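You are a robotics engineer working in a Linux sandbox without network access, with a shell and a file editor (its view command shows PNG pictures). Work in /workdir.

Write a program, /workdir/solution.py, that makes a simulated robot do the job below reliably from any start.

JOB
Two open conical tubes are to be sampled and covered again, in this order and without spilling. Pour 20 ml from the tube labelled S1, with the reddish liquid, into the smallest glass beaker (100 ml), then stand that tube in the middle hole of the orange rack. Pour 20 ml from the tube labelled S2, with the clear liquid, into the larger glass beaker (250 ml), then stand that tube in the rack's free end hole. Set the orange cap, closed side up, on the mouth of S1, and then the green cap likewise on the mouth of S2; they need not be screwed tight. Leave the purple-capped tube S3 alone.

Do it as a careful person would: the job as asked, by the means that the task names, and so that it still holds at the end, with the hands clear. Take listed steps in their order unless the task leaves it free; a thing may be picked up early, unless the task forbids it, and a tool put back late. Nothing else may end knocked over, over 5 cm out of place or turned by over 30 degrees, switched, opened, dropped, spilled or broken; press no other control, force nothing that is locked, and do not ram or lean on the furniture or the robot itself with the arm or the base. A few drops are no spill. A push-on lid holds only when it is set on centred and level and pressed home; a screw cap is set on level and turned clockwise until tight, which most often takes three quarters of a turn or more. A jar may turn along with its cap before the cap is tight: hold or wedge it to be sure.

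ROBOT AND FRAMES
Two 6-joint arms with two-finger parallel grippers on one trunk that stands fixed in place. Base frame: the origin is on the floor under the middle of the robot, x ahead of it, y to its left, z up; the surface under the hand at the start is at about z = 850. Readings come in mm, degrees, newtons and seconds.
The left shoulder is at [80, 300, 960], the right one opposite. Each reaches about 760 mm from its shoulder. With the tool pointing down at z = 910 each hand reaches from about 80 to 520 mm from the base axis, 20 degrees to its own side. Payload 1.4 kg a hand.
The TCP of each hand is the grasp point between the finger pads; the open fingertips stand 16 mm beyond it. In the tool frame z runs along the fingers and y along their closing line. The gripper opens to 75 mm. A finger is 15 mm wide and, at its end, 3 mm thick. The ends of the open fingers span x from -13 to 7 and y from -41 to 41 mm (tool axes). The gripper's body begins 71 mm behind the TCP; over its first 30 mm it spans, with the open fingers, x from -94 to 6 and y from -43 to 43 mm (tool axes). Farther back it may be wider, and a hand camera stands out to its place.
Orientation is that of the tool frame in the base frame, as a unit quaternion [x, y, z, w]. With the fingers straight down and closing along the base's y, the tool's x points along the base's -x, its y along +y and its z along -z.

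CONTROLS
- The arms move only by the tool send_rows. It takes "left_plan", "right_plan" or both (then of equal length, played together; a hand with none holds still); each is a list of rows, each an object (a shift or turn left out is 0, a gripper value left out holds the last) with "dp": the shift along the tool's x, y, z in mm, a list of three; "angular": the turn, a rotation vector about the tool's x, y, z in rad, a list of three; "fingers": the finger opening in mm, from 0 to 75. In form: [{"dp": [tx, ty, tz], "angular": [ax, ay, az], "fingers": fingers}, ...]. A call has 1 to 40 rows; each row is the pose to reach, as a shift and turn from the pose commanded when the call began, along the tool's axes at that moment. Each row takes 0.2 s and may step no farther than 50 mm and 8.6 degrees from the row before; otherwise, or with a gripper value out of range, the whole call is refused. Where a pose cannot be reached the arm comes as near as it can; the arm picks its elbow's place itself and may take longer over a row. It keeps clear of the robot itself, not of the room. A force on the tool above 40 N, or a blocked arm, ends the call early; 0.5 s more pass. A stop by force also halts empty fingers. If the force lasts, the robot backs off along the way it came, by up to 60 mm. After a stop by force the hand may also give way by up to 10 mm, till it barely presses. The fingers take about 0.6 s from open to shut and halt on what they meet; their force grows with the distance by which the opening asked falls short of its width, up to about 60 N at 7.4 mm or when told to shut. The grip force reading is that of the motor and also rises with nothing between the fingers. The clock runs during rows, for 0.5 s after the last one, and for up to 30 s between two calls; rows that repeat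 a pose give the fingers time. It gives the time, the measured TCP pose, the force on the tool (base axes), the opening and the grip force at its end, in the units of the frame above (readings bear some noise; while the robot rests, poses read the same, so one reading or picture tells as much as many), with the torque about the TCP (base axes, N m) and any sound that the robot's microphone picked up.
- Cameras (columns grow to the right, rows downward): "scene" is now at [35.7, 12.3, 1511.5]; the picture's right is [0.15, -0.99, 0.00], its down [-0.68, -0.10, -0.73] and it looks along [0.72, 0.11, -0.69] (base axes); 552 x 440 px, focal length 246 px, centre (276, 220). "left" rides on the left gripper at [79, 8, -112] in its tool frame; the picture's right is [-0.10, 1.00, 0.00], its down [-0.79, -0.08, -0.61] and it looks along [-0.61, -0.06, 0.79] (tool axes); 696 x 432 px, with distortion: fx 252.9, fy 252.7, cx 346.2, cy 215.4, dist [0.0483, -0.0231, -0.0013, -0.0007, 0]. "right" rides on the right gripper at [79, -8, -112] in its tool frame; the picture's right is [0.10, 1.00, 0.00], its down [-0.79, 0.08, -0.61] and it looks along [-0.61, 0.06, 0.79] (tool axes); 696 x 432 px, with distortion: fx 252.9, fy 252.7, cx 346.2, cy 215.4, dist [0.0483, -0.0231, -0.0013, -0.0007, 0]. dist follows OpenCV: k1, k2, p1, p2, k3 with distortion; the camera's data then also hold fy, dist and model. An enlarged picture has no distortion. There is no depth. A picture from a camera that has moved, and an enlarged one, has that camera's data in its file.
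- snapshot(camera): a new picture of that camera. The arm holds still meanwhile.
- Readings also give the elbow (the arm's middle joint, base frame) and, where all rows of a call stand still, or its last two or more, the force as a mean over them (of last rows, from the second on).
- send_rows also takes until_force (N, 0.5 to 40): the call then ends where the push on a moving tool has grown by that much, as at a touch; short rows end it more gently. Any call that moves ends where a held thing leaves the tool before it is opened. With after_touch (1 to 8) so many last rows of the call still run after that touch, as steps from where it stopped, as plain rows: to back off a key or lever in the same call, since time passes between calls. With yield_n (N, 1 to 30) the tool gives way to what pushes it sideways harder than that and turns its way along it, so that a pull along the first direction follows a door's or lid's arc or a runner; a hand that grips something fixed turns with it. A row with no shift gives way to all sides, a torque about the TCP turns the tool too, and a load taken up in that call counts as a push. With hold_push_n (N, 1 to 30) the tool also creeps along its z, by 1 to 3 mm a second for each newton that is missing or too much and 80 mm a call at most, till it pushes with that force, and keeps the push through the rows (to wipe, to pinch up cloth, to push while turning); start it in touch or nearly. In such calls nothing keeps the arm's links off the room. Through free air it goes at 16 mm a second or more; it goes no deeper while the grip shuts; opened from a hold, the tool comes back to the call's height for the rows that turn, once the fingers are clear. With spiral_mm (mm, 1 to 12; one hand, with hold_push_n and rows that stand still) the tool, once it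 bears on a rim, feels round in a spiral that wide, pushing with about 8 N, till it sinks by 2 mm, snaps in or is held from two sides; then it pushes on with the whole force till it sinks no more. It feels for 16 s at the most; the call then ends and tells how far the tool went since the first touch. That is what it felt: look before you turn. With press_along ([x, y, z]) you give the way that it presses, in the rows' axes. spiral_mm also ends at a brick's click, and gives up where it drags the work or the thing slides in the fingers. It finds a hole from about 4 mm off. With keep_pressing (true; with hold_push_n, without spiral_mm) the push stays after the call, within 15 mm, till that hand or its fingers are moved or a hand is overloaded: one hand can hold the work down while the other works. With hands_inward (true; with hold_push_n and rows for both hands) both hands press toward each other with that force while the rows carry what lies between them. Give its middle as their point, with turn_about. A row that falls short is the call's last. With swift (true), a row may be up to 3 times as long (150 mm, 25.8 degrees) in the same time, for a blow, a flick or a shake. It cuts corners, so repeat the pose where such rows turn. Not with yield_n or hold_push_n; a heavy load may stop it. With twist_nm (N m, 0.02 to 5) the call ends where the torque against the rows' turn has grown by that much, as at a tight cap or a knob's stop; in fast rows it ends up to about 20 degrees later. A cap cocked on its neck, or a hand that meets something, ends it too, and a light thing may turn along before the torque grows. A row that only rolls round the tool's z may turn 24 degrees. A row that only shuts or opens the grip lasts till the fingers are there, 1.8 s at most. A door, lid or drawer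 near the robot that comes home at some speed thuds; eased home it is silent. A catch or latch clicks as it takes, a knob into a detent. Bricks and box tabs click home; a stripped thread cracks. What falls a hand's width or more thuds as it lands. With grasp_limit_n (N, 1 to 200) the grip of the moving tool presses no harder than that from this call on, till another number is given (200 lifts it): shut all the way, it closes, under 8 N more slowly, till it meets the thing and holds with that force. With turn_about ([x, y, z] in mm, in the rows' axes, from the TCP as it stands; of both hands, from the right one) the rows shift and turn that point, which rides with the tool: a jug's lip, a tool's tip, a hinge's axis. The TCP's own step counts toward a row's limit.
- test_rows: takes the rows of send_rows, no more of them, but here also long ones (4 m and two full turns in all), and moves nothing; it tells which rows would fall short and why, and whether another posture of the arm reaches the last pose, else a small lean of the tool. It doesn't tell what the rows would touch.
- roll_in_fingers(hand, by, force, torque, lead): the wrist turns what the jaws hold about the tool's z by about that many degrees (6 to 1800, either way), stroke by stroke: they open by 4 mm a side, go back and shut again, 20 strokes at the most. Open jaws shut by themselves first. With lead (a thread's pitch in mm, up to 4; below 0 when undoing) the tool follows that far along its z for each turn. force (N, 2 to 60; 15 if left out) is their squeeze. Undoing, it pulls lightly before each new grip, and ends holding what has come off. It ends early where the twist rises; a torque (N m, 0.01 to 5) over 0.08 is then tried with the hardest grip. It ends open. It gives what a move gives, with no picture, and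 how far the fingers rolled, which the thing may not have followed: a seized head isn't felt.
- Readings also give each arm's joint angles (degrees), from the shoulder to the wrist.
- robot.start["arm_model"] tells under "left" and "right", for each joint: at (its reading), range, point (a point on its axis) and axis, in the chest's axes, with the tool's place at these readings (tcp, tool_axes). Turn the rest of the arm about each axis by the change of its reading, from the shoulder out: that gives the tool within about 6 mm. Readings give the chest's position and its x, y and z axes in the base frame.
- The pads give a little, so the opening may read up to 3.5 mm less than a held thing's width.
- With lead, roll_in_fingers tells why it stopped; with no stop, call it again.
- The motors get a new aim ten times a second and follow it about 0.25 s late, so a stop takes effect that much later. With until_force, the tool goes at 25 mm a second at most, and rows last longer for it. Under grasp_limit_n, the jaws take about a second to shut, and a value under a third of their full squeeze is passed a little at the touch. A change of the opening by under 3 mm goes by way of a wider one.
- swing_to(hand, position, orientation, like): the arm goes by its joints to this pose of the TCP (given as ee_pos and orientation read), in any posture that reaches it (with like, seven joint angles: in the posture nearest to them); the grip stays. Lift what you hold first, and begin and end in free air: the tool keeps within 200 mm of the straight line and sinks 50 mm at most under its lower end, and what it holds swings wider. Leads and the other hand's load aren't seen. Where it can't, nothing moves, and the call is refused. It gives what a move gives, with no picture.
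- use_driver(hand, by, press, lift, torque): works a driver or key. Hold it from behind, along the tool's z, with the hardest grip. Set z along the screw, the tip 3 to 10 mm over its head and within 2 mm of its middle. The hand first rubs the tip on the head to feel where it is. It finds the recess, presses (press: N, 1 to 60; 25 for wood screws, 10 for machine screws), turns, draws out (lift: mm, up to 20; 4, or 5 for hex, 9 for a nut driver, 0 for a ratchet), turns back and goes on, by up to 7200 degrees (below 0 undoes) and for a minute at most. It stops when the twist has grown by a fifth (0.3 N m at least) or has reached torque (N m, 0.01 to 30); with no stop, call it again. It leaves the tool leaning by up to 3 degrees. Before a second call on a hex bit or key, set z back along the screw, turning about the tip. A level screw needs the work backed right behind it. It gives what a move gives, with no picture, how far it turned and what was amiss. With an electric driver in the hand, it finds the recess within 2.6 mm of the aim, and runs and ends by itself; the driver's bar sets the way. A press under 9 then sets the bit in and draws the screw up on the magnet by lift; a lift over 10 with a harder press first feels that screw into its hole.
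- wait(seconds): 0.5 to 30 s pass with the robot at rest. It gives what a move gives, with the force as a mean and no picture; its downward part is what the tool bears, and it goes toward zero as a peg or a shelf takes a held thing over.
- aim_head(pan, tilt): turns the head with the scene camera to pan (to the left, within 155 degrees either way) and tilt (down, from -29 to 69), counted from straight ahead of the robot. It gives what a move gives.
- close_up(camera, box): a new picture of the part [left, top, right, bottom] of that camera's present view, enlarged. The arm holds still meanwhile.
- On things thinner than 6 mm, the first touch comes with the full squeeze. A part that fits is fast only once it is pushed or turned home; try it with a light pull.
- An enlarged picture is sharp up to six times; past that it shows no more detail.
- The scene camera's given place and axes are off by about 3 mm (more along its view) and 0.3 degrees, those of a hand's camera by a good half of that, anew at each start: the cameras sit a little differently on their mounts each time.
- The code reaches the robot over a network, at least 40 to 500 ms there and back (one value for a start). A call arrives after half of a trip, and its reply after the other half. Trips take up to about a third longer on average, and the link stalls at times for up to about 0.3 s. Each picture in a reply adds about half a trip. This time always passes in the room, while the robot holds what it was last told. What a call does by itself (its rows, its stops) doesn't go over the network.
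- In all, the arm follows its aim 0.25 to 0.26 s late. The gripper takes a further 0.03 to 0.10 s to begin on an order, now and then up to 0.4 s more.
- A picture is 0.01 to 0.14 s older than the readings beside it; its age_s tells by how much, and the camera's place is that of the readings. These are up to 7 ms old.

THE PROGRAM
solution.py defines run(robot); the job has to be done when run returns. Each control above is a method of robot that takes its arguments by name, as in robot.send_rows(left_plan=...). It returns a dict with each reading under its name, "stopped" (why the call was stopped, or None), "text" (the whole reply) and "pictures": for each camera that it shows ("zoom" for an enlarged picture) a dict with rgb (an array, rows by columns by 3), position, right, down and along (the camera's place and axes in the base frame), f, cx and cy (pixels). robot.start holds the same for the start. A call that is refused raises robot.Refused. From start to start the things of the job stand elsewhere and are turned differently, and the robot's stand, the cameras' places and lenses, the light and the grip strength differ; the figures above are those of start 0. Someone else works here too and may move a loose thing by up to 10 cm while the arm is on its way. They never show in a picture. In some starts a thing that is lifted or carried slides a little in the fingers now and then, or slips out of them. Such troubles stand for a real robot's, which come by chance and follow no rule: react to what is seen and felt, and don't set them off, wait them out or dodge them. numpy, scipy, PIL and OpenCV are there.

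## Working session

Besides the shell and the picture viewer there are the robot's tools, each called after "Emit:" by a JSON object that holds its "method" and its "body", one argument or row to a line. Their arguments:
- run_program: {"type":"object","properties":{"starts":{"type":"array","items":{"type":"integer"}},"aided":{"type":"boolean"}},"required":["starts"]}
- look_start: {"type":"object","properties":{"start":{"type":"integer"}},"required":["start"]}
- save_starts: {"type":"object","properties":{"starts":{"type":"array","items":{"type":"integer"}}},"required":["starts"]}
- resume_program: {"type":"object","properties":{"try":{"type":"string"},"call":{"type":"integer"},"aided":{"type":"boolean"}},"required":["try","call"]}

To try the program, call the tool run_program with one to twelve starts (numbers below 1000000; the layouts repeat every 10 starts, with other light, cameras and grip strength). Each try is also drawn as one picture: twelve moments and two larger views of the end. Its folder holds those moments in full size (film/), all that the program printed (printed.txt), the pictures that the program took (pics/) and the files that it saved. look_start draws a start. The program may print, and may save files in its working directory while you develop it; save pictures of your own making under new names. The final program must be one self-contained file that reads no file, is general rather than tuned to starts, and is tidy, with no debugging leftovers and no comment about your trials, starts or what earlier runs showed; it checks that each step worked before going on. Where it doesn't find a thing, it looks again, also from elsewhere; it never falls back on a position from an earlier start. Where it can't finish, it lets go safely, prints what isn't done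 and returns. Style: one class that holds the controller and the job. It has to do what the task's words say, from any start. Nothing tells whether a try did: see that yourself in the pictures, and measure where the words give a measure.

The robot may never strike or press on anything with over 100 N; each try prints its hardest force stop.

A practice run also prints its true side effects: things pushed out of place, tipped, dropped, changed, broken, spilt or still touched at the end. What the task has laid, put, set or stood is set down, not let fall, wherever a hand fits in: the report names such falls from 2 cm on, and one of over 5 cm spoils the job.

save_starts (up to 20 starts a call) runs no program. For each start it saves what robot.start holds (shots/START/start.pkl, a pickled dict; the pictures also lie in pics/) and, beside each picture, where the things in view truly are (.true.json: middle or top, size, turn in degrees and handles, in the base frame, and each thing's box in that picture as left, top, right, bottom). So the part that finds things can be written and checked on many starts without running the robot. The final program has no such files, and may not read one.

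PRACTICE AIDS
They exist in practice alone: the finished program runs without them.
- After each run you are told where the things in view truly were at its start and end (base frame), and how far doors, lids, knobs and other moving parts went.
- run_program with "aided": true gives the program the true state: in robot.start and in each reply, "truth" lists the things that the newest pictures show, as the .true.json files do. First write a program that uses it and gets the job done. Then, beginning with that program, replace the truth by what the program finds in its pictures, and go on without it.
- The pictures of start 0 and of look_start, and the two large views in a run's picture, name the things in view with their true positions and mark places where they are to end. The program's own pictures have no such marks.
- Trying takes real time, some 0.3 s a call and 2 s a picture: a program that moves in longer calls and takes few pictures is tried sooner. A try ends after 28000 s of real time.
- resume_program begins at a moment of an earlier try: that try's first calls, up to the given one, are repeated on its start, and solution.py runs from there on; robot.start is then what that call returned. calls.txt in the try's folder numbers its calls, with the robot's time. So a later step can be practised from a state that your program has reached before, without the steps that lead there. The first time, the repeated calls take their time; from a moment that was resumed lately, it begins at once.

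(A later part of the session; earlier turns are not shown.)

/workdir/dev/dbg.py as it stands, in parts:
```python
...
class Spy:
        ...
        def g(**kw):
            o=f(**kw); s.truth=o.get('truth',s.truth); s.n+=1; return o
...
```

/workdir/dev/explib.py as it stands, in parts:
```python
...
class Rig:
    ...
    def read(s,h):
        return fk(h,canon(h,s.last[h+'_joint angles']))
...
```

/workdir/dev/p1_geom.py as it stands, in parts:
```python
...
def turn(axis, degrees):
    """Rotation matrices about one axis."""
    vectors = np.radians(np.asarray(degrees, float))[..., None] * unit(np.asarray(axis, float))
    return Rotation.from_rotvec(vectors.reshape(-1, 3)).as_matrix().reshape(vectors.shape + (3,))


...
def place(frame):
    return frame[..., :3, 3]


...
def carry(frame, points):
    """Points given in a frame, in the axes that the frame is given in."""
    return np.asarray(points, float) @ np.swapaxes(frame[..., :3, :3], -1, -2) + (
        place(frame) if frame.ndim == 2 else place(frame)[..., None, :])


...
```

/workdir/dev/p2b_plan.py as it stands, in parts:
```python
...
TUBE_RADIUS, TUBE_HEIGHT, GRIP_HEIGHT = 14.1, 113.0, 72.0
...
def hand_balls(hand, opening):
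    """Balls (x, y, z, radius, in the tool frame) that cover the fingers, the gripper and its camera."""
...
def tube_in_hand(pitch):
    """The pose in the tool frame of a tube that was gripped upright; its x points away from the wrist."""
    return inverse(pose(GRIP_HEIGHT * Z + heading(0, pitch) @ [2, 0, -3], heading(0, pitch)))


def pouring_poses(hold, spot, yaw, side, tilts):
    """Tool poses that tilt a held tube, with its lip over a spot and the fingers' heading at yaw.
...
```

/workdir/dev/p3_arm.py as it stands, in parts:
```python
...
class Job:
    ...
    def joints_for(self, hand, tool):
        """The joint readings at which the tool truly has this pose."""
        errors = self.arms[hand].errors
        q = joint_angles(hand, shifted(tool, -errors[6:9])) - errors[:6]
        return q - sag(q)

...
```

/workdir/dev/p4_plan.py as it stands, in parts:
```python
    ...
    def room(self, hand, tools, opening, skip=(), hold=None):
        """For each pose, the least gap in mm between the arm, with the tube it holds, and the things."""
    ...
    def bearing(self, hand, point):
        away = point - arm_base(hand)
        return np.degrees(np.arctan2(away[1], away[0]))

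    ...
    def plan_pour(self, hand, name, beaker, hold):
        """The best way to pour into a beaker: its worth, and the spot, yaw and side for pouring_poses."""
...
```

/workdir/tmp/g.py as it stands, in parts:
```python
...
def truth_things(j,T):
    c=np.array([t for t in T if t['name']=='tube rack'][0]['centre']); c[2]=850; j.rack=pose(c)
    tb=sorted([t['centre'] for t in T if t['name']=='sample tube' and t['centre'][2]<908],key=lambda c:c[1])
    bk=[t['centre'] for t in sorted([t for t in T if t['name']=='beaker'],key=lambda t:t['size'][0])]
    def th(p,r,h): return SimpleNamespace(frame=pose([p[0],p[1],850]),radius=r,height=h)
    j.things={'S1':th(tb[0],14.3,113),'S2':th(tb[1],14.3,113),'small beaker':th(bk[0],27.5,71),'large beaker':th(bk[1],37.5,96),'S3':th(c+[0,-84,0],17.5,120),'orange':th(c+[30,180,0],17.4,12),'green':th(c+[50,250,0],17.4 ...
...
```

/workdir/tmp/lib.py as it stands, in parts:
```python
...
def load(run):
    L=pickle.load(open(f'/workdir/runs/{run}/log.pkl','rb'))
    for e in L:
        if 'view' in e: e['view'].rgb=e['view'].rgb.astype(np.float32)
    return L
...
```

```bash
cd /workdir && cat dev/p2b_plan.py dev/p3_arm.py dev/p4_plan.py
```

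```text
# ---------------------------------------------------------------- room for the arm

TUBE_RADIUS, TUBE_HEIGHT, GRIP_HEIGHT = 14.1, 113.0, 72.0
BEAKERS = {"small beaker": (27.0, 71.0), "large beaker": (37.0, 96.0)}
TRAVEL = 1065.0


def hand_balls(hand, opening):
    """Balls (x, y, z, radius, in the tool frame) that cover the fingers, the gripper and its camera."""
    balls = [(x, y, -80, 10) for x in np.linspace(-86, -2, 6) for y in np.linspace(-33, 33, 5)]
    balls += [(-44, 0, z, 31) for z in (-105, -135)] + [(-84, 0, -102, 16), (79, 8 * SIDE[hand], -112, 19)]
    balls += [(x, 6 * SIDE[hand], -122, 12) for x in (0, 20, 40, 58)]
    for s in (-1, 1):
        for z, thick in ((13, 2), (2, 3.5), (-10, 6), (-23, 8.5), (-36, 11), (-50, 13), (-64, 13)):
            far = -78 if z < -55 else -8 + 0.65 * (z - 16) + thick / 2
            balls += [(x, s * (opening / 2 + thick + (16 - z) / 25), z, thick + 1)
                      for x in np.linspace(far, 7 - thick, 2 + int(-far / 14))]
    return np.array(balls, float)


def tube_balls():
    return np.array([(0, 0, z, TUBE_RADIUS + 1) for z in np.linspace(8, TUBE_HEIGHT - 7, 9)])


def arm_balls(hand, tools, q):
    """Middles and radii of balls that cover the wrist and the forearm."""
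    wrist = place(tools) - tools[..., :3, :3] @ TCP_FROM_WRIST
    pan, upper, pitch = (np.radians(a)[..., None] for a in (q[..., 0], q[..., 1], q[..., 1:4].sum(-1) - 90))
    out = np.cos(pan) * X + np.sin(pan) * Y
    joint = wrist - WRIST * (np.cos(pitch) * out - np.sin(pitch) * Z)
    motor = wrist + 45 * (np.sin(pitch) * out + np.cos(pitch) * Z)
    elbow = arm_base(hand) + 20 * out + UPPER_ARM * (np.sin(upper) * out + np.cos(upper) * Z)
    middles = [wrist, motor, (wrist + joint) / 2] + [joint + share * (elbow - joint) for share in (0, 0.2, 0.4, 0.6)]
    return np.stack(middles, -2), np.array([40, 42, 45, 52, 50, 50, 50.0])


def gaps(points, posts, rack):
    """The distance from points to the nearest of the rack and some upright cylinders (x, y, radius, top)."""
    def outside(parts):
        return np.linalg.norm(np.maximum(parts, 0), axis=-1) + np.minimum(parts.max(-1), 0)

    local = (points - place(rack)) @ rack[:3, :3]
    nearest = outside(np.abs(local) - [33, 110, RACK_TOP])
    for x, y, radius, top in posts:
        across = np.hypot(points[..., 0] - x, points[..., 1] - y) - radius
        nearest = np.minimum(nearest, outside(np.stack([across, points[..., 2] - top], -1)))
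    return nearest


def tube_in_hand(pitch):
    """The pose in the tool frame of a tube that was gripped upright; its x points away from the wrist."""
    return inverse(pose(GRIP_HEIGHT * Z + heading(0, pitch) @ [2, 0, -3], heading(0, pitch)))


def pouring_poses(hold, spot, yaw, side, tilts):
    """Tool poses that tilt a held tube, with its lip over a spot and the fingers' heading at yaw.

    side is the direction round the tube, from its x, in which it is tipped. Below the tilt at which
    pouring can begin the tube is higher, so that upright it clears everything on the bench.
    """
    tilts = np.asarray(tilts, float)
    out = turn(Z, side) @ X
    tipped = turn(np.cross(Z, out), tilts)
    fingers = tipped @ hold[2, :3]
    tipped = turn(Z, yaw - np.degrees(np.arctan2(fingers[:, 1], fingers[:, 0]))) @ tipped
    rise = np.cos(np.radians(np.minimum(tilts / 66, 1) * 90)) ** 2 * (TRAVEL + TUBE_HEIGHT - GRIP_HEIGHT - spot[2])
    lip = TUBE_RADIUS * out + TUBE_HEIGHT * Z
    flow = unit((tipped @ (out + Z)) * [1, 1, 0])
    return pose(spot + rise[:, None] * Z - 5 * flow - tipped @ lip, tipped) @ inverse(hold)


class Trouble(Exception):
    """A step that did not work out."""


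class Job:
    def __init__(self, robot):
        self.robot, self.reading = robot, robot.start
        self.views = {name: make_view(picture) for name, picture in robot.start["pictures"].items()}
        self.arms = {hand: self.new_arm(hand) for hand in SIDE}
        self.rack = None

    # ------------------------------------------------------------ the arms' true poses

    def new_arm(self, hand):
        """What is known of an arm. errors: joint offsets, base shift, camera shift and camera turn."""
        q = self.joints(hand)
        read = pose(self.reading[hand + "_ee_pos"], Rotation.from_quat(self.reading[hand + "_orientation"]).as_matrix())
        return SimpleNamespace(
            start=q, aim=q, errors=np.zeros(15), sightings=[], lead=np.array([-FRICTION, FRICTION]),
            mount=inverse(read) @ self.views[hand].frame, load=None)

    def joints(self, hand):
        q = np.array(self.reading[hand + "_joint angles"], float)[[0, 1, 3, 4, 5, 6]]
        return q * [-1, 1, 1, 1, -1, -1] + [0, 0, 0, 0, 180, 0] if hand == "left" else q

    def true_pose(self, hand, q, lag, errors):
        return shifted(tool_pose(hand, q + errors[:6] + sag(q) + BACKLASH * lag), errors[6:9])

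    def tool(self, hand):
        arm, q = self.arms[hand], self.joints(hand)
        return self.true_pose(hand, q, np.clip(q - arm.aim, -1, 1), arm.errors)

    def joints_for(self, hand, tool):
        """The joint readings at which the tool truly has this pose."""
        errors = self.arms[hand].errors
        q = joint_angles(hand, shifted(tool, -errors[6:9])) - errors[:6]
        return q - sag(q)

    def mount(self, hand, errors=None):
        arm = self.arms[hand]
        errors = arm.errors if errors is None else errors
        return shifted(arm.mount, errors[9:12]) @ from_step(np.r_[0, 0, 0, errors[12:]])

    def learn_arm(self, hand):
        """Fits the arm's errors to all that its camera has seen of the rack."""
        arm = self.arms[hand]
        q, lag, seen, rack, root = (np.array(part) for part in zip(*arm.sightings))

        def misses(errors):
            gaps = inverse(self.true_pose(hand, q, lag, errors) @ self.mount(hand, errors) @ seen) @ rack
            steps = np.hstack([place(gaps), np.degrees(Rotation.from_matrix(gaps[:, :3, :3]).as_rotvec())])
            at_start = place(self.true_pose(hand, arm.start, 0, errors) - tool_pose(hand, arm.start))
            return np.r_[np.einsum("nij,ni->nj", root, steps).ravel(), errors[:6] / [0.7, 0.7, 0.7, 3, 2, 3],
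                         at_start / [6, 6, 3], errors[9:12] / 1.7, errors[12:] / 0.2]

        for _ in range(4):
            miss = misses(arm.errors)
            slopes = np.column_stack([(misses(arm.errors + 1e-3 * axis) - miss) / 1e-3 for axis in np.eye(15)])
            arm.errors = arm.errors - np.linalg.lstsq(slopes, miss, rcond=None)[0]

    def sight_rack(self, hand, view=None, hidden=None):
        """Finds the rack in the hand's camera and learns from it where the hand truly is."""
        arm = self.arms[hand]
        view = view or self.look(hand)
        guess = self.rack if len(arm.sightings) > 1 else swivel_onto(view, RACK, self.rack, 9 if not arm.sightings else 4)
        fit = fit_shape(view, RACK, guess, [15, 15, 15, 4, 4, 4], 10, hidden)
        self.note("rack", hand, view, RACK, fit)
        if fit.count < 50 or fit.share < 0.4:
            return None
        lever = np.eye(6)
        lever[:3, 3:] = np.radians(np.cross(np.eye(3), carry(inverse(fit.frame), place(view.frame)))).T * -1
        noise = inverse(fit.weight + 1e-4 * np.eye(6)) + lever @ np.diag([0.5] * 3 + [0.1] * 3) ** 2 @ lever.T
        q = self.joints(hand)
        arm.sightings.append((q, np.clip(q - arm.aim, -1, 1), inverse(view.frame) @ fit.frame, self.rack,
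                              np.linalg.cholesky(inverse(noise))))
        self.learn_arm(hand)
        return fit

    # ------------------------------------------------------------ moving

    def play(self, hand, aims, fingers=None, **options):
        """Sends the arm through these joint aims, one to a row."""
        arm = self.arms[hand]
        for first in range(0, len(aims), 40):
            part = np.array(aims[first:first + 40])
            steps = [to_step(step) for step in inverse(tool_pose(hand, arm.aim)) @ tool_pose(hand, part)]
            rows = [{"dp": step[:3].tolist(), "angular": np.radians(step[3:]).tolist()} for step in steps]
            if fingers is not None:
                rows[0]["fingers"] = float(fingers)
            self.reading = self.robot.send_rows(**{hand + "_plan": rows}, **options)
            arm.aim = part[-1]
            if self.reading["stopped"] or np.abs(self.joints(hand) - arm.aim).max() > 6:
                print("STOP", self.reading["text"][:300], self.joints(hand) - arm.aim)
                arm.aim = self.joints(hand)
                raise Trouble(f"the {hand} arm was stopped: {self.reading['stopped']}")

    def follow(self, hand, poses, fingers=None, rest=1):
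        """Moves the tool through true poses, with each joint's aim ahead by what its friction takes."""
        arm, now = self.arms[hand], self.joints(hand)
        path = self.joints_for(hand, np.asarray(poses))
        if joint_room(path).min() < 0:
            raise Trouble(f"a pose is out of the {hand} arm's reach")
        aims, mark, way = [], now.copy(), np.zeros(6)
        for q in path:
            moving = np.abs(q - mark) > 0.07
            way, mark = np.where(moving, np.sign(q - mark), way), np.where(moving, q, mark)
            lead = np.where(way > 0, arm.lead[1], arm.lead[0])
            aims.append(np.where(way == 0, arm.lead.mean(0) + now, q + lead * (1 + BACKLASH)))
        self.play(hand, aims + [aims[-1]] * rest, fingers)
        lead, moved = arm.aim - self.joints(hand), (self.joints(hand) - now) * way > 0.25
        for joint in np.flatnonzero(moved):
            known = arm.lead[int(way[joint] > 0)]
            known[joint] += 0.5 * np.clip(lead[joint] - known[joint], -0.3, 0.3)

    def move(self, hand, target, mm=30, degrees=6, fingers=None):
        self.follow(hand, between(self.tool(hand), target, mm, degrees), fingers)

    def settle(self, hand, target, point=(0, 0, 0), mm=0.6, tries=5):
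        """Nudges the tool until a point that rides with it is where the target pose has it."""
        for _ in range(tries):
            if np.linalg.norm(carry(self.tool(hand), point) - carry(target, point)) < mm:
                break
            self.follow(hand, [target], rest=2)

    def grip(self, hand, opening, **options):
        self.play(hand, [self.arms[hand].aim] * 3, opening, **options)
        return self.reading[hand + "_grip_width"]

    # ------------------------------------------------------------ looking

    def look(self, camera, around=None, margin=0.0):
        """A picture with the camera's true pose; enlarged to the points in around, if there are any."""
        wide = self.views[camera]
        if camera in SIDE:
            wide.frame = self.tool(camera) @ self.mount(camera)
        if around is None:
            view = self.views[camera] = make_view(self.robot.snapshot(camera=camera)["pictures"][camera])
            view.bench = bench_colour(view)
        else:
            size = np.array(wide.rgb.shape[1::-1])
            pixels = project(wide, around)
            half = size * np.clip((np.ptp(pixels, axis=0) / size).max() * (1 + margin), 1 / 6, 0.95) / 2
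            middle = np.clip((pixels.min(0) + pixels.max(0)) / 2, half, size - half)
            box = np.r_[middle - half, middle + half].round().astype(int).tolist()
            picture = self.robot.close_up(camera=camera, box=box)["pictures"]["zoom"]
            view = make_view(picture)
            view.bench = wide.bench
            view.given = view.frame
        if camera in SIDE:
            view.frame = wide.frame
        return view

    # ------------------------------------------------------------ planning

    def posts(self, skip=()):
        return [(*place(thing.frame)[:2], thing.radius, place(thing.frame)[2] + thing.height)
                for name, thing in self.things.items() if name not in skip]

    def room(self, hand, tools, opening, skip=(), hold=None):
        """For each pose, the least gap in mm between the arm, with the tube it holds, and the things."""
        q = self.joints_for(hand, tools)
        reach = joint_room(q)
        balls = hand_balls(hand, opening)
        if hold is not None:
            balls = np.vstack([balls, np.column_stack([carry(hold, tube_balls()[:, :3]), tube_balls()[:, 3]])])
        middles, radii = arm_balls(hand, tools, np.nan_to_num(q))
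        points, radii = np.concatenate([carry(tools, balls[:, :3]), middles], -2), np.r_[balls[:, 3], radii]
        gap = (gaps(points, self.posts(skip), self.rack) - radii).min(-1)
        return np.where(reach < 3, -100, np.minimum(gap, 4 * reach))

    def bearing(self, hand, point):
        away = point - arm_base(hand)
        return np.degrees(np.arctan2(away[1], away[0]))

    def plan_reach(self, hand, point, hold, opening, skip):
        """The best way to face an upright thing at a point, coming from above: its worth and the tool's pose."""
        offsets = np.arange(-60, 61, 5.0)
        tools = pose(point, turn(Z, self.bearing(hand, point) + offsets)) @ inverse(hold)
        rises = np.array([0, 25, 50, 90, TRAVEL - place(tools[0])[2]])
        room = self.room(hand, pose(rises[:, None, None] * Z) @ tools, opening, skip).min(0)
        worth = np.minimum(room, 22) - 0.06 * np.abs(offsets)
        return worth.max(), tools[worth.argmax()]

    def plan_pour(self, hand, name, beaker, hold):
        """The best way to pour into a beaker: its worth, and the spot, yaw and side for pouring_poses."""
        rim = carry(self.things[beaker].frame, self.things[beaker].height * Z)
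        tilts, best = np.array([0, 15, 30, 42, 52, 60, 66, 72, 78, 85]), (-np.inf, None)
        for height in (22, 30, 40, 52):
            for side in (-60, -50, -42, -35, 35, 42, 50, 60):
                offsets = np.arange(-48, 49, 8.0)
                ways = [(rim + height * Z, self.bearing(hand, rim) + offset, side) for offset in offsets]
                tools = np.array([pouring_poses(hold, *way, tilts) for way in ways])
                room = np.minimum(self.room(hand, tools, 2 * TUBE_RADIUS, [name, beaker], hold).min(1),
                                  self.room(hand, tools, 2 * TUBE_RADIUS, [name], hold).min(1) + 8)
                worth = np.minimum(room, 18) - 0.04 * np.abs(offsets) - 0.15 * (height - 22) - 0.25 * max(0, abs(side) - 42)
                if worth.max() > best[0]:
                    best = worth.max(), ways[worth.argmax()]
        return best
```

```bash
cd /workdir && cat dev/dbg.py dev/e4.py tmp/lib.py tmp/show.py tmp/g.py
```

```text
import pickle
np.set_printoptions(precision=2,suppress=True,linewidth=170)
LOG=[]
def keep(job,tag,view=None,**kw):
    d=dict(tag=tag,**kw)
    if view is not None:
        v=SimpleNamespace(**vars(view)); v.rgb=view.rgb.astype(np.uint8); d['view']=v
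    d['tool']={h:job.tool(h) for h in SIDE}; d['time']=job.reading['time']; d['truth']=job.robot.truth
    d['q']={h:job.joints(h) for h in SIDE}; d['width']={h:job.reading[h+'_grip_width'] for h in SIDE}
    LOG.append(d)
def dump(): pickle.dump(LOG,open('log.pkl','wb'))
class Spy:
    def __init__(s,r): s.r=r; s.start=r.start; s.truth=r.start.get('truth'); s.Refused=r.Refused; s.n=0
    def __getattr__(s,k):
        f=getattr(s.r,k)
        def g(**kw):
            o=f(**kw); s.truth=o.get('truth',s.truth); s.n+=1; return o
        return g
def note(self,what,hand,view,shape,fit):
    print(what,hand,fit.count,round(fit.share,2),to_step(inverse(self.rack)@fit.frame))
Job.note=note
def near(T,name,p):
    c=[t for t in T if t['name']==name]
    return min(c,key=lambda t:np.linalg.norm(np.array(t['centre'])-p))
def calib(j,h):
    s=SIDE[h]; c=place(j.rack)
    for off,dy,pi,ro in (((-110,s*130,190),0,62,0),((-70,s*60,190),-s*25,66,-s*35),((-90,s*110,210),s*15,45,-s*60*0),((-40,s*100,230),0,45,-s*70)):
        P=c+off; yaw=np.degrees(np.arctan2(P[1]-300*s,P[0]-60))+dy
        j.move(h,pose(P,heading(yaw,pi,ro))); j.sight_rack(h); keep(j,'calib',j.views[h])
    print(j.arms[h].errors)
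def park(j,h): j.move(h,pose([330,360*SIDE[h],1060],heading(10*SIDE[h],50)))
def run(robot):
    robot=Spy(robot); j=Job(robot); T=robot.start['truth']
    try:
        robot.aim_head(pan=0,tilt=48)
        c=np.array(near(T,'tube rack',0)['centre']); c[2]=850; j.rack=pose(c)
        for h in SIDE:
            j.move(h,shifted(j.tool(h),[0,0,70])); park(j,h)
        j.look('scene')
        h='right'; calib(j,h)
        for R in (heading(0,40),heading(55,40),heading(40,10,-90),heading(40,10,0)):
            t=pose([490,-130,1090],R); j.move(h,t); j.settle(h,t); print('settle',to_step(inverse(t)@j.tool(h)),j.arms[h].lead.ravel())
            keep(j,'hull',j.look('scene',carry(j.tool(h),[[x,y,z] for x in(-100,100) for y in (-70,70) for z in (-170,20)])))
        tube=np.array(near(T,'sample tube',[550,-250,900])['centre']); bk=np.array([t for t in T if t['name']=='beaker' and t['size'][0]<60][0]['centre'])
        yaw=np.degrees(np.arctan2(tube[1]+300,tube[0]-60))
        G=pose([tube[0],tube[1],930],heading(yaw,45))
        j.move(h,shifted(G,[0,0,110])); j.move(h,shifted(G,[0,0,50])); keep(j,'pre',j.look(h))
        j.move(h,G,12); j.settle(h,G); print('grasp',to_step(inverse(G)@j.tool(h)))
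        body=np.array([[x,y,z] for x in(-16,16) for y in(-16,16) for z in (0,113)])
        hold=inverse(j.tool(h))@pose([tube[0],tube[1],850],turn(Z,yaw))
        keep(j,'at',j.look(h),hold=hold)
        print('width',j.grip(h,0,grasp_limit_n=25),j.grip(h,None),j.reading[h+'_grasp_force'],near(robot.truth,'sample tube',tube))
        def pics(tag,scene=True):
            keep(j,tag,j.look(h,carry(j.tool(h)@hold,body),.1),hold=hold)
            if scene: keep(j,tag+' scene',j.look('scene',np.vstack([carry(j.tool(h)@hold,body),bk+[0,0,-40]]),.2),hold=hold)
            t=near(robot.truth,'sample tube',carry(j.tool(h)@hold,[0,0,56.5]))
            print(tag,j.reading['time'],'model',carry(j.tool(h)@hold,[0,0,56.5]),np.degrees(np.arccos((j.tool(h)@hold)[2,2])).round(1),'true',t['centre'],t['tilt'],t['yaw'])
        pics('gripped')
        j.move(h,shifted(G,[0,0,60]),12); pics('lifted')
        yaw=np.degrees(np.arctan2(bk[1]+300,bk[0]-60)); side=1
        def at(tilt,up=0):
            R=turn(Z,yaw)@turn(X,-side*tilt)@turn(Z,-side*15*tilt/80)
            lip=turn(Z,side*15*tilt/80)@[0,side*14,113]
            return pose(np.array([bk[0],bk[1],921+25+up])-turn(Z,yaw)@[0,side*6,0]-R@lip,R)@inverse(hold)
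        def tilt(a,b,step):
            n=int(np.ceil(abs(b-a)/step)); j.follow(h,[at(t,95*max(0,np.cos(np.radians(t))-.3)/.7+ 10*(t<60)*(60-t)/60) for t in np.linspace(a,b,n+1)[1:]])
        j.move(h,at(0,105),20); pics('over')
        tilt(0,62,4); pics('62')
        for a,b in ((62,67),(67,70),(70,73)):
            tilt(a,b,.5); pics(f'{b}'); robot.wait(seconds=3); pics(f'{b}w',False)
        tilt(73,0,4); pics('up73')
        tilt(0,68,4); tilt(68,77,.5); robot.wait(seconds=5); pics('77'); tilt(77,0,4); pics('up77')
        tilt(0,73,4); tilt(73,80,.5); robot.wait(seconds=5); pics('80'); tilt(80,0,4); pics('up80')
        print('calls',robot.n)
    finally: dump()
exec(open('/workdir/dev/p1_geom.py').read()); exec(open('/workdir/dev/p2_vision.py').read())
import pickle,json,sys,glob
np.set_printoptions(precision=2,suppress=True,linewidth=170)
def load(run):
    L=pickle.load(open(f'/workdir/runs/{run}/log.pkl','rb'))
    for e in L:
        if 'view' in e: e['view'].rgb=e['view'].rgb.astype(np.float32)
    return L
def canvas(v,s=2,gain=1): return cv2.resize(np.clip(255*(v.rgb[:,:,::-1]/255)**(1/gain),0,255).astype(np.uint8),None,fx=s,fy=s,interpolation=cv2.INTER_CUBIC)
def pts(im,uv,col=(255,0,0),s=2,r=1):
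    for u in np.reshape(uv,(-1,2)): cv2.circle(im,(int(round((u[0]+.5)*s-.5)),int(round((u[1]+.5)*s-.5))),r,col,-1)
def poly(im,uv,col=(255,0,0),s=2,closed=False): cv2.polylines(im,[((uv+.5)*s*16-8).astype(np.int32)],closed,col,1,cv2.LINE_AA,4)
def grid(ims,n,sc=1,out='/workdir/tmp/m.png'):
    h=max(i.shape[0] for i in ims); w=max(i.shape[1] for i in ims); R=(len(ims)+n-1)//n
    m=np.zeros((R*h,n*w,3),np.uint8)
    for k,i in enumerate(ims): m[k//n*h:k//n*h+i.shape[0],k%n*w:k%n*w+i.shape[1]]=i
    cv2.imwrite(out,m if sc==1 else cv2.resize(m,None,fx=sc,fy=sc,interpolation=cv2.INTER_AREA))
import sys,pickle,cv2,numpy as np,re
run,pat=sys.argv[1],sys.argv[2]; n=int(sys.argv[3]) if len(sys.argv)>3 else 3; sc=float(sys.argv[4]) if len(sys.argv)>4 else 1
L=pickle.load(open(f'runs/{run}/log.pkl','rb'))
ims=[]
for i,e in enumerate(L):
    if 'view' in e and re.search(pat,f"{i} {e['tag']}"):
        im=e['view'].rgb[:,:,::-1].copy()
        if im.shape[1]==696 and not (len(sys.argv)>5): im=im[::-1,::-1].copy()
        cv2.putText(im,f"{i} {e['tag']}",(4,16),0,0.55,(255,0,255),2); ims.append(im)
h=max(i.shape[0] for i in ims); w=max(i.shape[1] for i in ims); R=(len(ims)+n-1)//n
m=np.zeros((R*h,n*w,3),np.uint8)
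for k,i in enumerate(ims): m[k//n*h:k//n*h+i.shape[0],k%n*w:k%n*w+i.shape[1]]=i
cv2.imwrite('tmp/m.png',cv2.resize(m,None,fx=sc,fy=sc,interpolation=cv2.INTER_AREA if sc<1 else cv2.INTER_CUBIC))
exec(open('tmp/lib.py').read()); exec(open('dev/p2b_plan.py').read()); exec(open('dev/p3_arm.py').read()+open('dev/p4_plan.py').read())
import time
def truth_things(j,T):
    c=np.array([t for t in T if t['name']=='tube rack'][0]['centre']); c[2]=850; j.rack=pose(c)
    tb=sorted([t['centre'] for t in T if t['name']=='sample tube' and t['centre'][2]<908],key=lambda c:c[1])
    bk=[t['centre'] for t in sorted([t for t in T if t['name']=='beaker'],key=lambda t:t['size'][0])]
    def th(p,r,h): return SimpleNamespace(frame=pose([p[0],p[1],850]),radius=r,height=h)
    j.things={'S1':th(tb[0],14.3,113),'S2':th(tb[1],14.3,113),'small beaker':th(bk[0],27.5,71),'large beaker':th(bk[1],37.5,96),'S3':th(c+[0,-84,0],17.5,120),'orange':th(c+[30,180,0],17.4,12),'green':th(c+[50,250,0],17.4,12)}
if __name__=='__main__':
  for st in range(10):
    j=Job(SimpleNamespace(start=pickle.load(open(f'shots/{st}/start.pkl','rb'))))
    truth_things(j,json.load(open(f'shots/{st}/pics/000_scene.true.json'))['things'])
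    for h,name,bk,hole in (('right','S1','small beaker',0),('left','S2','large beaker',84)):
        s=f'{st} {name}'
        for pitch in (32,40,48):
            hold=tube_in_hand(pitch); t=time.time()
            a,Ta=j.plan_reach(h,place(j.things[name].frame),hold,62,[name]); b,way=j.plan_pour(h,name,bk,hold); P=carry(j.rack,[0,hole,4]); c,Tc=j.plan_reach(h,P,hold,44,[name])
            yw=lambda T,p:np.degrees(np.arctan2(T[1,2],T[0,2]))-j.bearing(h,p)
            s+=f' | {pitch}: g{a:.0f}({yw(Ta,place(j.things[name].frame)):.0f}) p{b:.0f}(h{way[0][2]-850-j.things[bk].height:.0f} y{way[1]-j.bearing(h,way[0]):.0f} s{way[2]}) i{c:.0f}({yw(Tc,P):.0f})'
        print(s); j.things[name].frame=pose(P)
  print(time.time()-t)
```

```bash
cd /workdir && cat > tmp/h.py <<'EOF'
src=open('tmp/g.py').read().split("if __name__")[0]; exec(src)
for st,h,name,bk in ((3,'right','S1','small beaker'),(7,'left','S2','large beaker'),(0,'right','S1','small beaker')):
    j=Job(SimpleNamespace(start=pickle.load(open(f'shots/{st}/start.pkl','rb'))))
    truth_things(j,json.load(open(f'shots/{st}/pics/000_scene.true.json'))['things'])
    print({k:place(v.frame)[:2] for k,v in j.things.items()})
    hold=tube_in_hand(32); rim=carry(j.things[bk].frame,j.things[bk].height*Z)
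    tilts=np.array([0,30,52,66,78,85])
    for side in (-42,42):
        T=pouring_poses(hold,rim+25*Z,j.bearing(h,rim),side,tilts)
        print(side); print(np.c_[tilts,place(T),j.joints_for(h,T),j.room(h,T,28,[name],hold)])
EOF
python tmp/h.py; python tmp/g.py
```

```text
{'S1': array([ 509., -277.]), 'S2': array([594., 124.]), 'small beaker': array([ 666., -135.]), 'large beaker': array([563.,  28.]), 'S3': array([ 430., -134.]), 'orange': array([460., 130.]), 'green': array([480., 200.])}
-42
[[   0.    645.47 -127.34 1064.89   16.72   38.47   50.01   32.56   91.26    0.79   48.01]
 [  30.    637.6  -106.61 1010.18   16.48     nan     nan     nan   90.79   32.87 -100.  ]
 [  52.    653.52  -88.88  951.03   15.96     nan     nan     nan   90.41   68.72 -100.  ]
 [  66.    669.31  -85.68  944.61   15.52   58.86   35.17   47.33   90.18   91.62    7.14]
 [  78.    679.64  -88.19  953.87   15.19   50.9    53.47   31.29   89.97  107.67   13.22]
 [  85.    683.53  -90.88  959.13   15.04   47.34   62.71   21.39   89.86  115.4  -100.  ]]
42
[[   0.    652.18 -152.01 1064.89   13.74   38.47   50.01   32.56   88.74   -0.79   48.01]
 [  30.    655.92 -173.87 1010.18   13.98     nan     nan     nan   89.21  -32.87 -100.  ]
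 [  52.    678.63 -181.08  951.03   14.5      nan     nan     nan   89.59  -68.72 -100.  ]
 [  66.    693.86 -175.84  944.61   14.94   58.86   35.17   47.33   89.82  -91.62    7.14]
 [  78.    701.49 -168.43  953.87   15.27   50.9    53.47   31.29   90.03 -107.67   13.22]
 [  85.    703.48 -164.14  959.13   15.42   47.34   62.71   21.39   90.14 -115.4  -100.  ]]
{'S1': array([ 531., -212.]), 'S2': array([541., 204.]), 'small beaker': array([ 589., -108.]), 'large beaker': array([651.,  91.]), 'S3': array([430., -84.]), 'orange': array([460., 180.]), 'green': array([480., 250.])}
-42
[[   0.    638.48  108.98 1064.89  -17.99   38.05   50.71   32.27   91.26    0.79   39.9 ]
 [  30.    643.82  130.51 1020.9   -18.22     nan     nan     nan   90.79   32.87 -100.  ]
 [  52.    667.    136.02  973.36  -18.75     nan     nan     nan   90.41   68.72 -100.  ]
 [  66.    681.81  129.66  969.61  -19.19   63.21   20.79   57.35   90.18   91.62 -100.  ]
 [  78.    688.87  121.71  978.87  -19.51   50.72   48.11   36.83   89.97  107.67    9.53]
 [  85.    690.53  117.29  984.13  -19.67   46.42   58.63   26.37   89.86  115.4  -100.  ]]
42
[[   0.    629.96   84.88 1064.89  -20.97   38.05   50.71   32.27   88.74   -0.79   39.9 ]
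 [  30.    620.58   64.79 1020.9   -20.73     nan     nan     nan   89.21  -32.87 -100.  ]
 [  52.    635.14   45.93  973.36  -20.21     nan     nan     nan   89.59  -68.72 -100.  ]
 [  66.    650.65   41.57  969.61  -19.77   63.21   20.79   57.35   89.82  -91.62 -100.  ]
 [  78.    661.14   43.31  978.87  -19.44   50.72   48.11   36.83   90.03 -107.67    9.53]
 [  85.    665.22   45.7   984.13  -19.28   46.42   58.63   26.37   90.14 -115.4  -100.  ]]
{'S1': array([ 608., -211.]), 'S2': array([548., 138.]), 'small beaker': array([ 658., -113.]), 'large beaker': array([541.,  11.]), 'S3': array([ 430., -134.]), 'orange': array([460., 130.]), 'green': array([480., 200.])}
-42
[[   0.    637.2  -106.11 1064.89   18.86   37.94   50.89   32.2    91.26    0.79   49.78]
 [  30.    628.57  -85.68 1010.18   18.62     nan     nan     nan   90.79   32.87 -100.  ]
 [  52.    643.81  -67.37  951.03   18.1      nan     nan     nan   90.41   68.72 -100.  ]
 [  66.    659.47  -63.59  944.61   17.65   58.01   36.8    46.55   90.18   91.62    7.14]
 [  78.    669.89  -65.72  953.87   17.33   50.4    54.39   30.88   89.97  107.67   13.22]
 [  85.    673.87  -68.26  959.13   17.17   46.91   63.47   21.05   89.86  115.4  -100.  ]]
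42
[[   0.    644.83 -130.51 1064.89   15.87   37.94   50.89   32.2    88.74   -0.79   49.78]
 [  30.    649.37 -152.22 1010.18   16.11     nan     nan     nan   89.21  -32.87 -100.  ]
 [  52.    672.33 -158.58  951.03   16.63     nan     nan     nan   89.59  -68.72 -100.  ]
 [  66.    687.36 -152.77  944.61   17.07   58.01   36.8    46.55   89.82  -91.62    7.14]
 [  78.    694.71 -145.09  953.87   17.4    50.4    54.39   30.88   90.03 -107.67   13.22]
 [  85.    696.54 -140.73  959.13   17.56   46.91   63.47   21.05   90.14 -115.4  -100.  ]]
0 S1 | 32: g22(-0) p5(h22 y-8 s60) i7(-10) | 40: g22(-0) p-100(h22 y0 s-42) i6(-10) | 48: g-100(-0) p-100(h22 y0 s-42) i6(-10)
0 S2 | 32: g22(0) p15(h40 y8 s-42) i7(0) | 40: g22(0) p13(h40 y8 s-50) i7(0) | 48: g22(0) p-100(h22 y0 s-42) i7(0)
1 S1 | 32: g19(55) p16(h30 y-16 s35) i7(-15) | 40: g19(50) p14(h30 y-8 s50) i6(-15) | 48: g19(55) p-100(h22 y0 s-42) i6(-15)
1 S2 | 32: g22(0) p15(h40 y8 s-42) i7(0) | 40: g22(0) p13(h40 y8 s-50) i7(0) | 48: g-100(0) p-100(h22 y0 s-42) i7(0)
2 S1 | 32: g22(-0) p16(h30 y8 s-42) i7(-15) | 40: g22(-0) p-100(h22 y0 s-42) i6(-15) | 48: g22(-0) p-100(h22 y0 s-42) i6(-15)
2 S2 | 32: g22(-5) p15(h40 y8 s-42) i7(0) | 40: g22(-5) p15(h40 y16 s-42) i7(0) | 48: g22(-5) p13(h40 y8 s-50) i7(0)
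3 S1 | 32: g22(-0) p-100(h22 y0 s-42) i7(-10) | 40: g22(-0) p-100(h22 y0 s-42) i6(-10) | 48: g22(-0) p-100(h22 y0 s-42) i6(-10)
3 S2 | 32: g21(-20) p15(h40 y8 s-42) i7(0) | 40: g20(-25) p11(h40 y0 s-60) i7(0) | 48: g-100(0) p-100(h22 y0 s-42) i7(0)
4 S1 | 32: g21(10) p16(h30 y-16 s35) i7(-15) | 40: g21(10) p16(h30 y-16 s35) i6(-15) | 48: g22(5) p15(h30 y16 s-42) i6(-15)
4 S2 | 32: g22(0) p15(h40 y8 s-42) i7(0) | 40: g22(0) p5(h30 y8 s-60) i7(0) | 48: g22(0) p-100(h22 y0 s-42) i7(0)
5 S1 | 32: g22(-0) p6(h30 y8 s-60) i6(-20) | 40: g22(-0) p-100(h22 y0 s-42) i6(-20) | 48: g22(-0) p-100(h22 y0 s-42) i5(-20)
5 S2 | 32: g17(-30) p15(h40 y8 s-42) i7(0) | 40: g-100(0) p15(h40 y16 s-42) i7(0) | 48: g-100(0) p11(h40 y8 s-50) i7(0)
6 S1 | 32: g22(-0) p14(h30 y0 s50) i6(-20) | 40: g22(-0) p-100(h22 y0 s-42) i6(-20) | 48: g22(-0) p-100(h22 y0 s-42) i5(-20)
6 S2 | 32: g21(-15) p11(h40 y0 s-60) i7(0) | 40: g21(-10) p-100(h22 y0 s-42) i7(0) | 48: g22(0) p-100(h22 y0 s-42) i7(0)
7 S1 | 32: g22(-0) p16(h30 y16 s-35) i7(-15) | 40: g22(-0) p14(h30 y8 s-50) i6(-15) | 48: g22(-0) p-100(h22 y0 s-42) i6(-15)
7 S2 | 32: g22(0) p-100(h22 y0 s-42) i7(0) | 40: g22(0) p-100(h22 y0 s-42) i7(0) | 48: g22(0) p-100(h22 y0 s-42) i7(0)
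8 S1 | 32: g21(5) p16(h30 y-16 s35) i6(-20) | 40: g22(5) p16(h30 y-16 s42) i6(-20) | 48: g-100(-0) p14(h40 y-16 s42) i5(-20)
8 S2 | 32: g22(0) p15(h40 y8 s-42) i7(0) | 40: g22(0) p15(h40 y16 s-42) i7(0) | 48: g22(0) p13(h40 y-8 s50) i7(0)
9 S1 | 32: g20(40) p16(h30 y-16 s35) i7(-15) | 40: g20(-35) p16(h30 y-16 s42) i6(-15) | 48: g20(-25) p16(h30 y-24 s35) i6(-15)
9 S2 | 32: g21(-15) p15(h40 y8 s-42) i7(0) | 40: g15(-5) p10(h40 y-8 s60) i7(0) | 48: g-100(0) p-100(h22 y0 s-42) i7(0)
0.4473261833190918
```

View /workdir/start0/pics/000_scene.png

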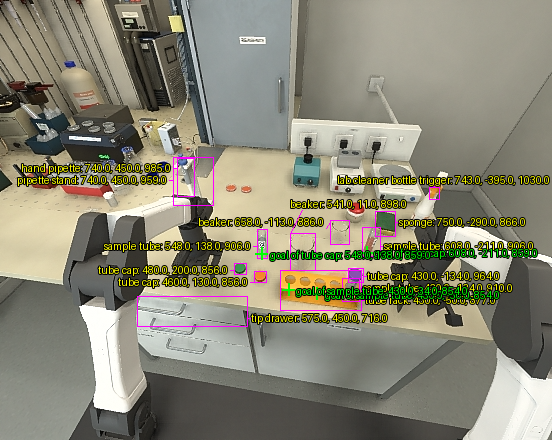

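```bash
cd /workdir && cat runs/008_start7/printed.txt | tail -32 && python tmp/show.py 008_start7 '(pre|at|gripped|lifted|over|up73|up77|up80| 77)$' 3 0.8
```

```text
67w 83.7 model [ 610.43 -167.79  948.72] 66.7 true [612.0, -164.0, 948.0] 68 -171.0
70 90.2 model [ 611.51 -166.42  965.28] 69.9 true [613.0, -164.0, 966.0] 71 -171.0
70w 90.2 model [ 611.51 -166.42  965.28] 69.9 true [613.0, -164.0, 966.0] 71 -171.0
73 96.8 model [ 613.96 -166.15  984.19] 72.3 true [615.0, -163.0, 985.0] 73 -170.0
73w 96.8 model [ 613.96 -166.15  984.19] 72.3 true [615.0, -162.0, 985.0] 73 -170.0
up73 105.9 model [ 594.67 -125.69  988.84] 0.8 true [593.0, -123.0, 990.0] 1 -177.0
STOP time: 115.2
left_ee_pos: [329.0, 360.8, 1061.2]
left_orientation: [-0.083, 0.935, 0.03, 0.345]
left_wrist_force: [0.3, -0.3, 0.5]
left_wrist_torque: [-0.03, 0.04, 0.01]
left_grip_width: 74.8
left_grasp_force: 0.1
left_joint angles: [-13.7, -24.3, 0.0, 111.5, 52.4, 87.7, -2.7]
left_elbow: [-29.3, 278 [-0.35 -6.67 -2.28  0.81 -0.42  0.31]
Traceback (most recent call last):
  File "solution.py", line 573, in run
    tilt(0,68,4); tilt(68,77,.5); robot.wait(seconds=5); pics('77'); tilt(77,0,4); pics('up77')
                  ~~~~^^^^^^^^^^
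  File "solution.py", line 567, in tilt
    n=int(np.ceil(abs(b-a)/step)); j.follow(h,[at(t,95*max(0,np.cos(np.radians(t))-.3)/.7+ 10*(t<60)*(60-t)/60) for t in np.linspace(a,b,n+1)[1:]])
                                   ~~~~~~~~^^^^^^^^^^^^^^^^^^^^^^^^^^^^^^^^^^^^^^^^^^^^^^^^^^^^^^^^^^^^^^^^^^^^^^^^^^^^^^^^^^^^^^^^^^^^^^^^^^^^^^^^
  File "solution.py", line 458, in follow
    self.play(hand, aims + [aims[-1]] * rest, fingers)
    ~~~~~~~~~^^^^^^^^^^^^^^^^^^^^^^^^^^^^^^^^^^^^^^^^^
  File "solution.py", line 444, in play
    raise Trouble(f"the {hand} arm was stopped: {self.reading['stopped']}")
<run_path>.Trouble: the right arm was stopped: None
```

View /workdir/tmp/m.png

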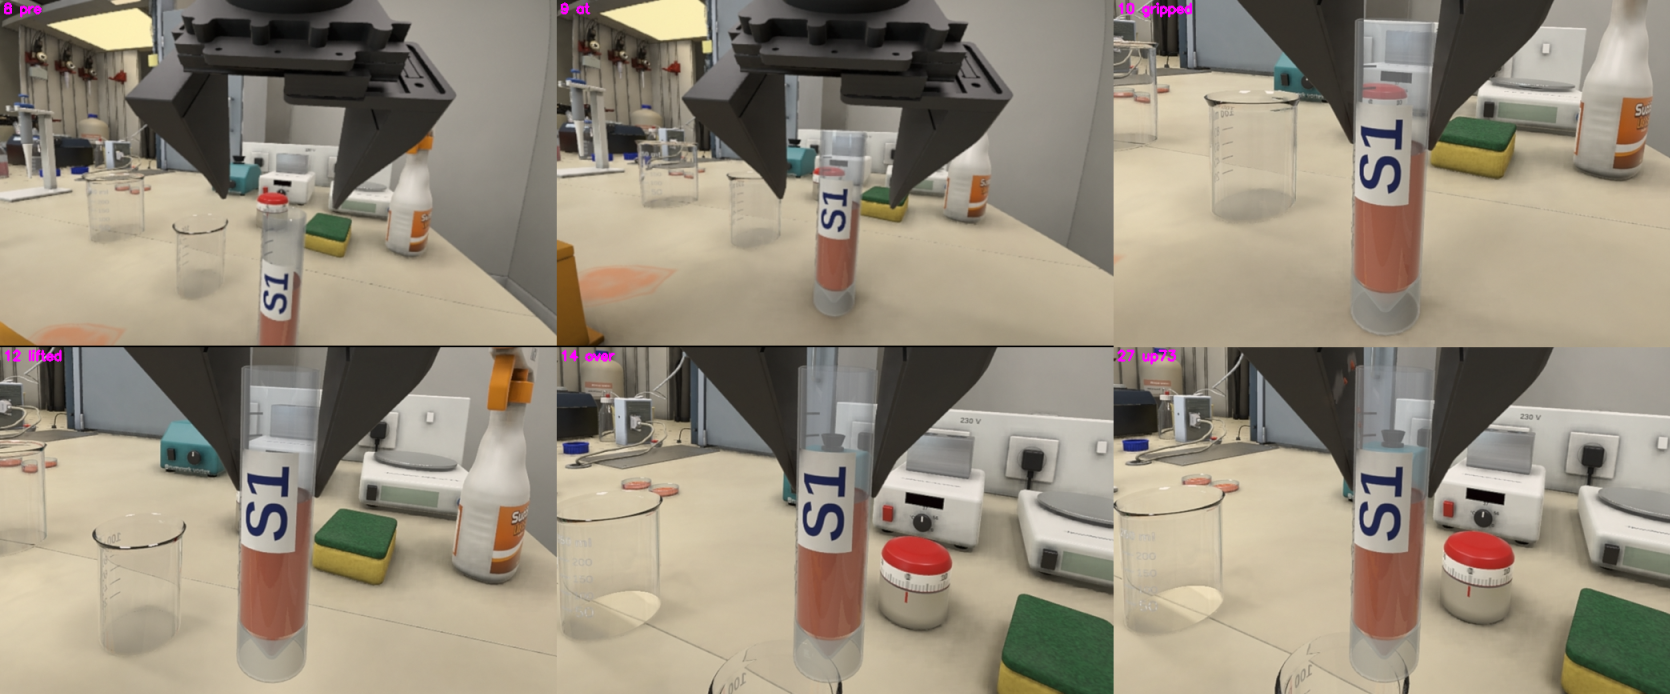

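```bash
cd /workdir && python - <<'EOF'
import re
s=open('dev/p4_plan.py').read()
a=s.index("    def plan_pour(")
s=s[:a]+'''    def plan_pour(self, hand, name, beaker, hold):
        """The best way to pour into a beaker: its worth, and the spot, yaw and side for pouring_poses."""
        rim = carry(self.things[beaker].frame, self.things[beaker].height * Z)
        tilts, offsets = np.array([0, 15, 30, 42, 52, 60, 66, 72, 78, 86]), np.arange(-48, 49, 8.0)
        best = (-np.inf, None)
        for side in (-72, -64, -56, -48, 48, 56, 64, 72):
            dry = stream_gap(hand, hold, side)
            for height in (20, 28, 38, 50):
                ways = [(rim + height * Z, self.bearing(hand, rim) + offset, side) for offset in offsets]
                tools = np.array([pouring_poses(hold, *way, tilts) for way in ways])
                room = np.minimum(self.room(hand, tools, 2 * TUBE_RADIUS, [name, beaker], hold).min(1),
                                  self.room(hand, tools, 2 * TUBE_RADIUS, [name], hold).min(1) + 8)
                worth = np.minimum(room, 18) - 0.04 * np.abs(offsets) - 0.15 * (height - 20) - 1.5 * max(0, 11 - dry)
                if worth.max() > best[0]:
                    best = worth.max(), ways[worth.argmax()]
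        return best
'''
open('dev/p4_plan.py','w').write(s)
s=open('dev/p2b_plan.py').read()
s+='''

def stream_gap(hand, hold, side):
    """How near to the fingers the stream runs when a held tube is tipped to that side."""
    out = turn(Z, side) @ X
    down = np.sin(np.radians(78)) * out - np.cos(np.radians(78)) * Z
    stream = carry(hold, TUBE_RADIUS * out + TUBE_HEIGHT * Z + np.arange(0, 60, 3)[:, None] * down)
    balls = hand_balls(hand, 2 * TUBE_RADIUS)
    return (np.linalg.norm(stream[:, None] - balls[:, :3], axis=-1) - balls[:, 3]).min()
'''
open('dev/p2b_plan.py','w').write(s)
s=open('tmp/g.py').read().replace('(32,40,48)','(24,29,35)')
open('tmp/g.py','w').write(s)
EOF
cat > tmp/h.py <<'EOF'
src=open('tmp/g.py').read().split("if __name__")[0]; exec(src)
for p in (20,24,29,35,45): print(p,[round(stream_gap('right',tube_in_hand(p),s),1) for s in (40,48,56,64,72,80,90)])
EOF
python tmp/h.py; python tmp/g.py; python tmp/show.py 008_start7 '(62|67|70|73|73w)$' 3 0.8
```

```text
20 [np.float64(20.0), np.float64(18.5), np.float64(16.9), np.float64(15.1), np.float64(13.1), np.float64(10.3), np.float64(6.3)]
24 [np.float64(18.8), np.float64(17.2), np.float64(15.3), np.float64(13.1), np.float64(10.6), np.float64(7.7), np.float64(3.7)]
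29 [np.float64(16.3), np.float64(14.4), np.float64(12.5), np.float64(10.2), np.float64(7.5), np.float64(4.5), np.float64(0.5)]
35 [np.float64(13.2), np.float64(11.3), np.float64(9.1), np.float64(6.5), np.float64(3.7), np.float64(0.6), np.float64(-3.3)]
45 [np.float64(8.8), np.float64(6.3), np.float64(3.6), np.float64(0.6), np.float64(-2.6), np.float64(-5.6), np.float64(-7.4)]
0 S1 | 24: g22(-0) p15(h38 y0 s-64) i7(-15) | 29: g22(-0) p15(h38 y0 s-56) i7(-10) | 35: g22(-0) p-100(h20 y0 s-48) i7(-10)
0 S2 | 24: g22(0) p15(h38 y0 s-64) i8(0) | 29: g22(0) p15(h38 y0 s-56) i8(0) | 35: g22(0) p15(h38 y0 s-48) i7(0)
1 S1 | 24: g18(60) p15(h38 y0 s48) i7(-20) | 29: g19(55) p15(h38 y0 s48) i7(-15) | 35: g19(55) p15(h38 y0 s48) i6(-15)
1 S2 | 24: g22(-5) p15(h38 y0 s-64) i8(0) | 29: g22(0) p15(h38 y0 s-56) i8(0) | 35: g22(0) p15(h38 y0 s-48) i7(0)
2 S1 | 24: g22(-0) p15(h38 y0 s-64) i7(-15) | 29: g22(-0) p15(h38 y0 s-56) i7(-15) | 35: g22(-0) p15(h38 y0 s-48) i6(-15)
2 S2 | 24: g22(-5) p15(h38 y0 s-64) i8(0) | 29: g22(-5) p15(h38 y0 s-56) i8(0) | 35: g22(-5) p15(h38 y0 s-48) i7(0)
3 S1 | 24: g22(-0) p15(h38 y0 s-64) i7(-15) | 29: g22(-0) p15(h38 y0 s-56) i7(-10) | 35: g22(-0) p-100(h20 y0 s-48) i7(-10)
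3 S2 | 24: g20(-30) p15(h38 y0 s-64) i8(0) | 29: g21(-20) p15(h38 y0 s-56) i8(0) | 35: g20(-25) p15(h38 y0 s-48) i7(0)
4 S1 | 24: g18(60) p15(h38 y0 s-56) i7(-15) | 29: g21(10) p15(h38 y0 s-56) i7(-15) | 35: g21(10) p15(h38 y0 s-48) i6(-15)
4 S2 | 24: g22(-5) p15(h38 y0 s-64) i8(0) | 29: g22(0) p15(h38 y0 s-56) i8(0) | 35: g22(0) p15(h38 y0 s-48) i7(0)
5 S1 | 24: g22(-0) p15(h38 y0 s-64) i7(-20) | 29: g22(-0) p15(h38 y0 s-56) i7(-20) | 35: g22(-0) p-100(h20 y0 s-48) i6(-20)
5 S2 | 24: g20(-35) p15(h38 y0 s-64) i8(0) | 29: g20(-35) p15(h38 y0 s-56) i8(0) | 35: g14(-25) p15(h38 y0 s-48) i7(0)
6 S1 | 24: g22(-0) p15(h38 y0 s-64) i7(-20) | 29: g22(-0) p15(h38 y0 s-56) i7(-20) | 35: g22(-0) p12(h38 y0 s-56) i6(-20)
6 S2 | 24: g21(-15) p15(h38 y0 s-64) i8(0) | 29: g21(-15) p15(h38 y0 s-56) i8(0) | 35: g21(-15) p8(h38 y8 s-64) i7(0)
7 S1 | 24: g22(-0) p15(h38 y0 s-56) i7(-20) | 29: g22(-0) p15(h38 y0 s-56) i7(-15) | 35: g22(-0) p15(h38 y0 s-48) i6(-15)
7 S2 | 24: g22(0) p15(h38 y0 s-64) i8(0) | 29: g22(0) p15(h38 y0 s-56) i8(0) | 35: g22(0) p-100(h20 y0 s-48) i7(0)
8 S1 | 24: g16(-0) p15(h38 y0 s48) i7(-20) | 29: g19(5) p15(h38 y0 s48) i7(-20) | 35: g22(5) p15(h38 y0 s48) i6(-20)
8 S2 | 24: g22(0) p15(h38 y0 s-64) i8(0) | 29: g22(0) p15(h38 y0 s-56) i8(0) | 35: g22(0) p15(h38 y0 s-48) i7(0)
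9 S1 | 24: g20(40) p15(h38 y0 s48) i7(-20) | 29: g20(40) p15(h38 y0 s48) i7(-15) | 35: g20(-40) p15(h38 y0 s48) i6(-15)
9 S2 | 24: g21(-15) p15(h38 y0 s-64) i8(0) | 29: g21(-15) p15(h38 y0 s-56) i8(0) | 35: g21(-15) p15(h38 y0 s-48) i7(0)
0.5127213001251221
```

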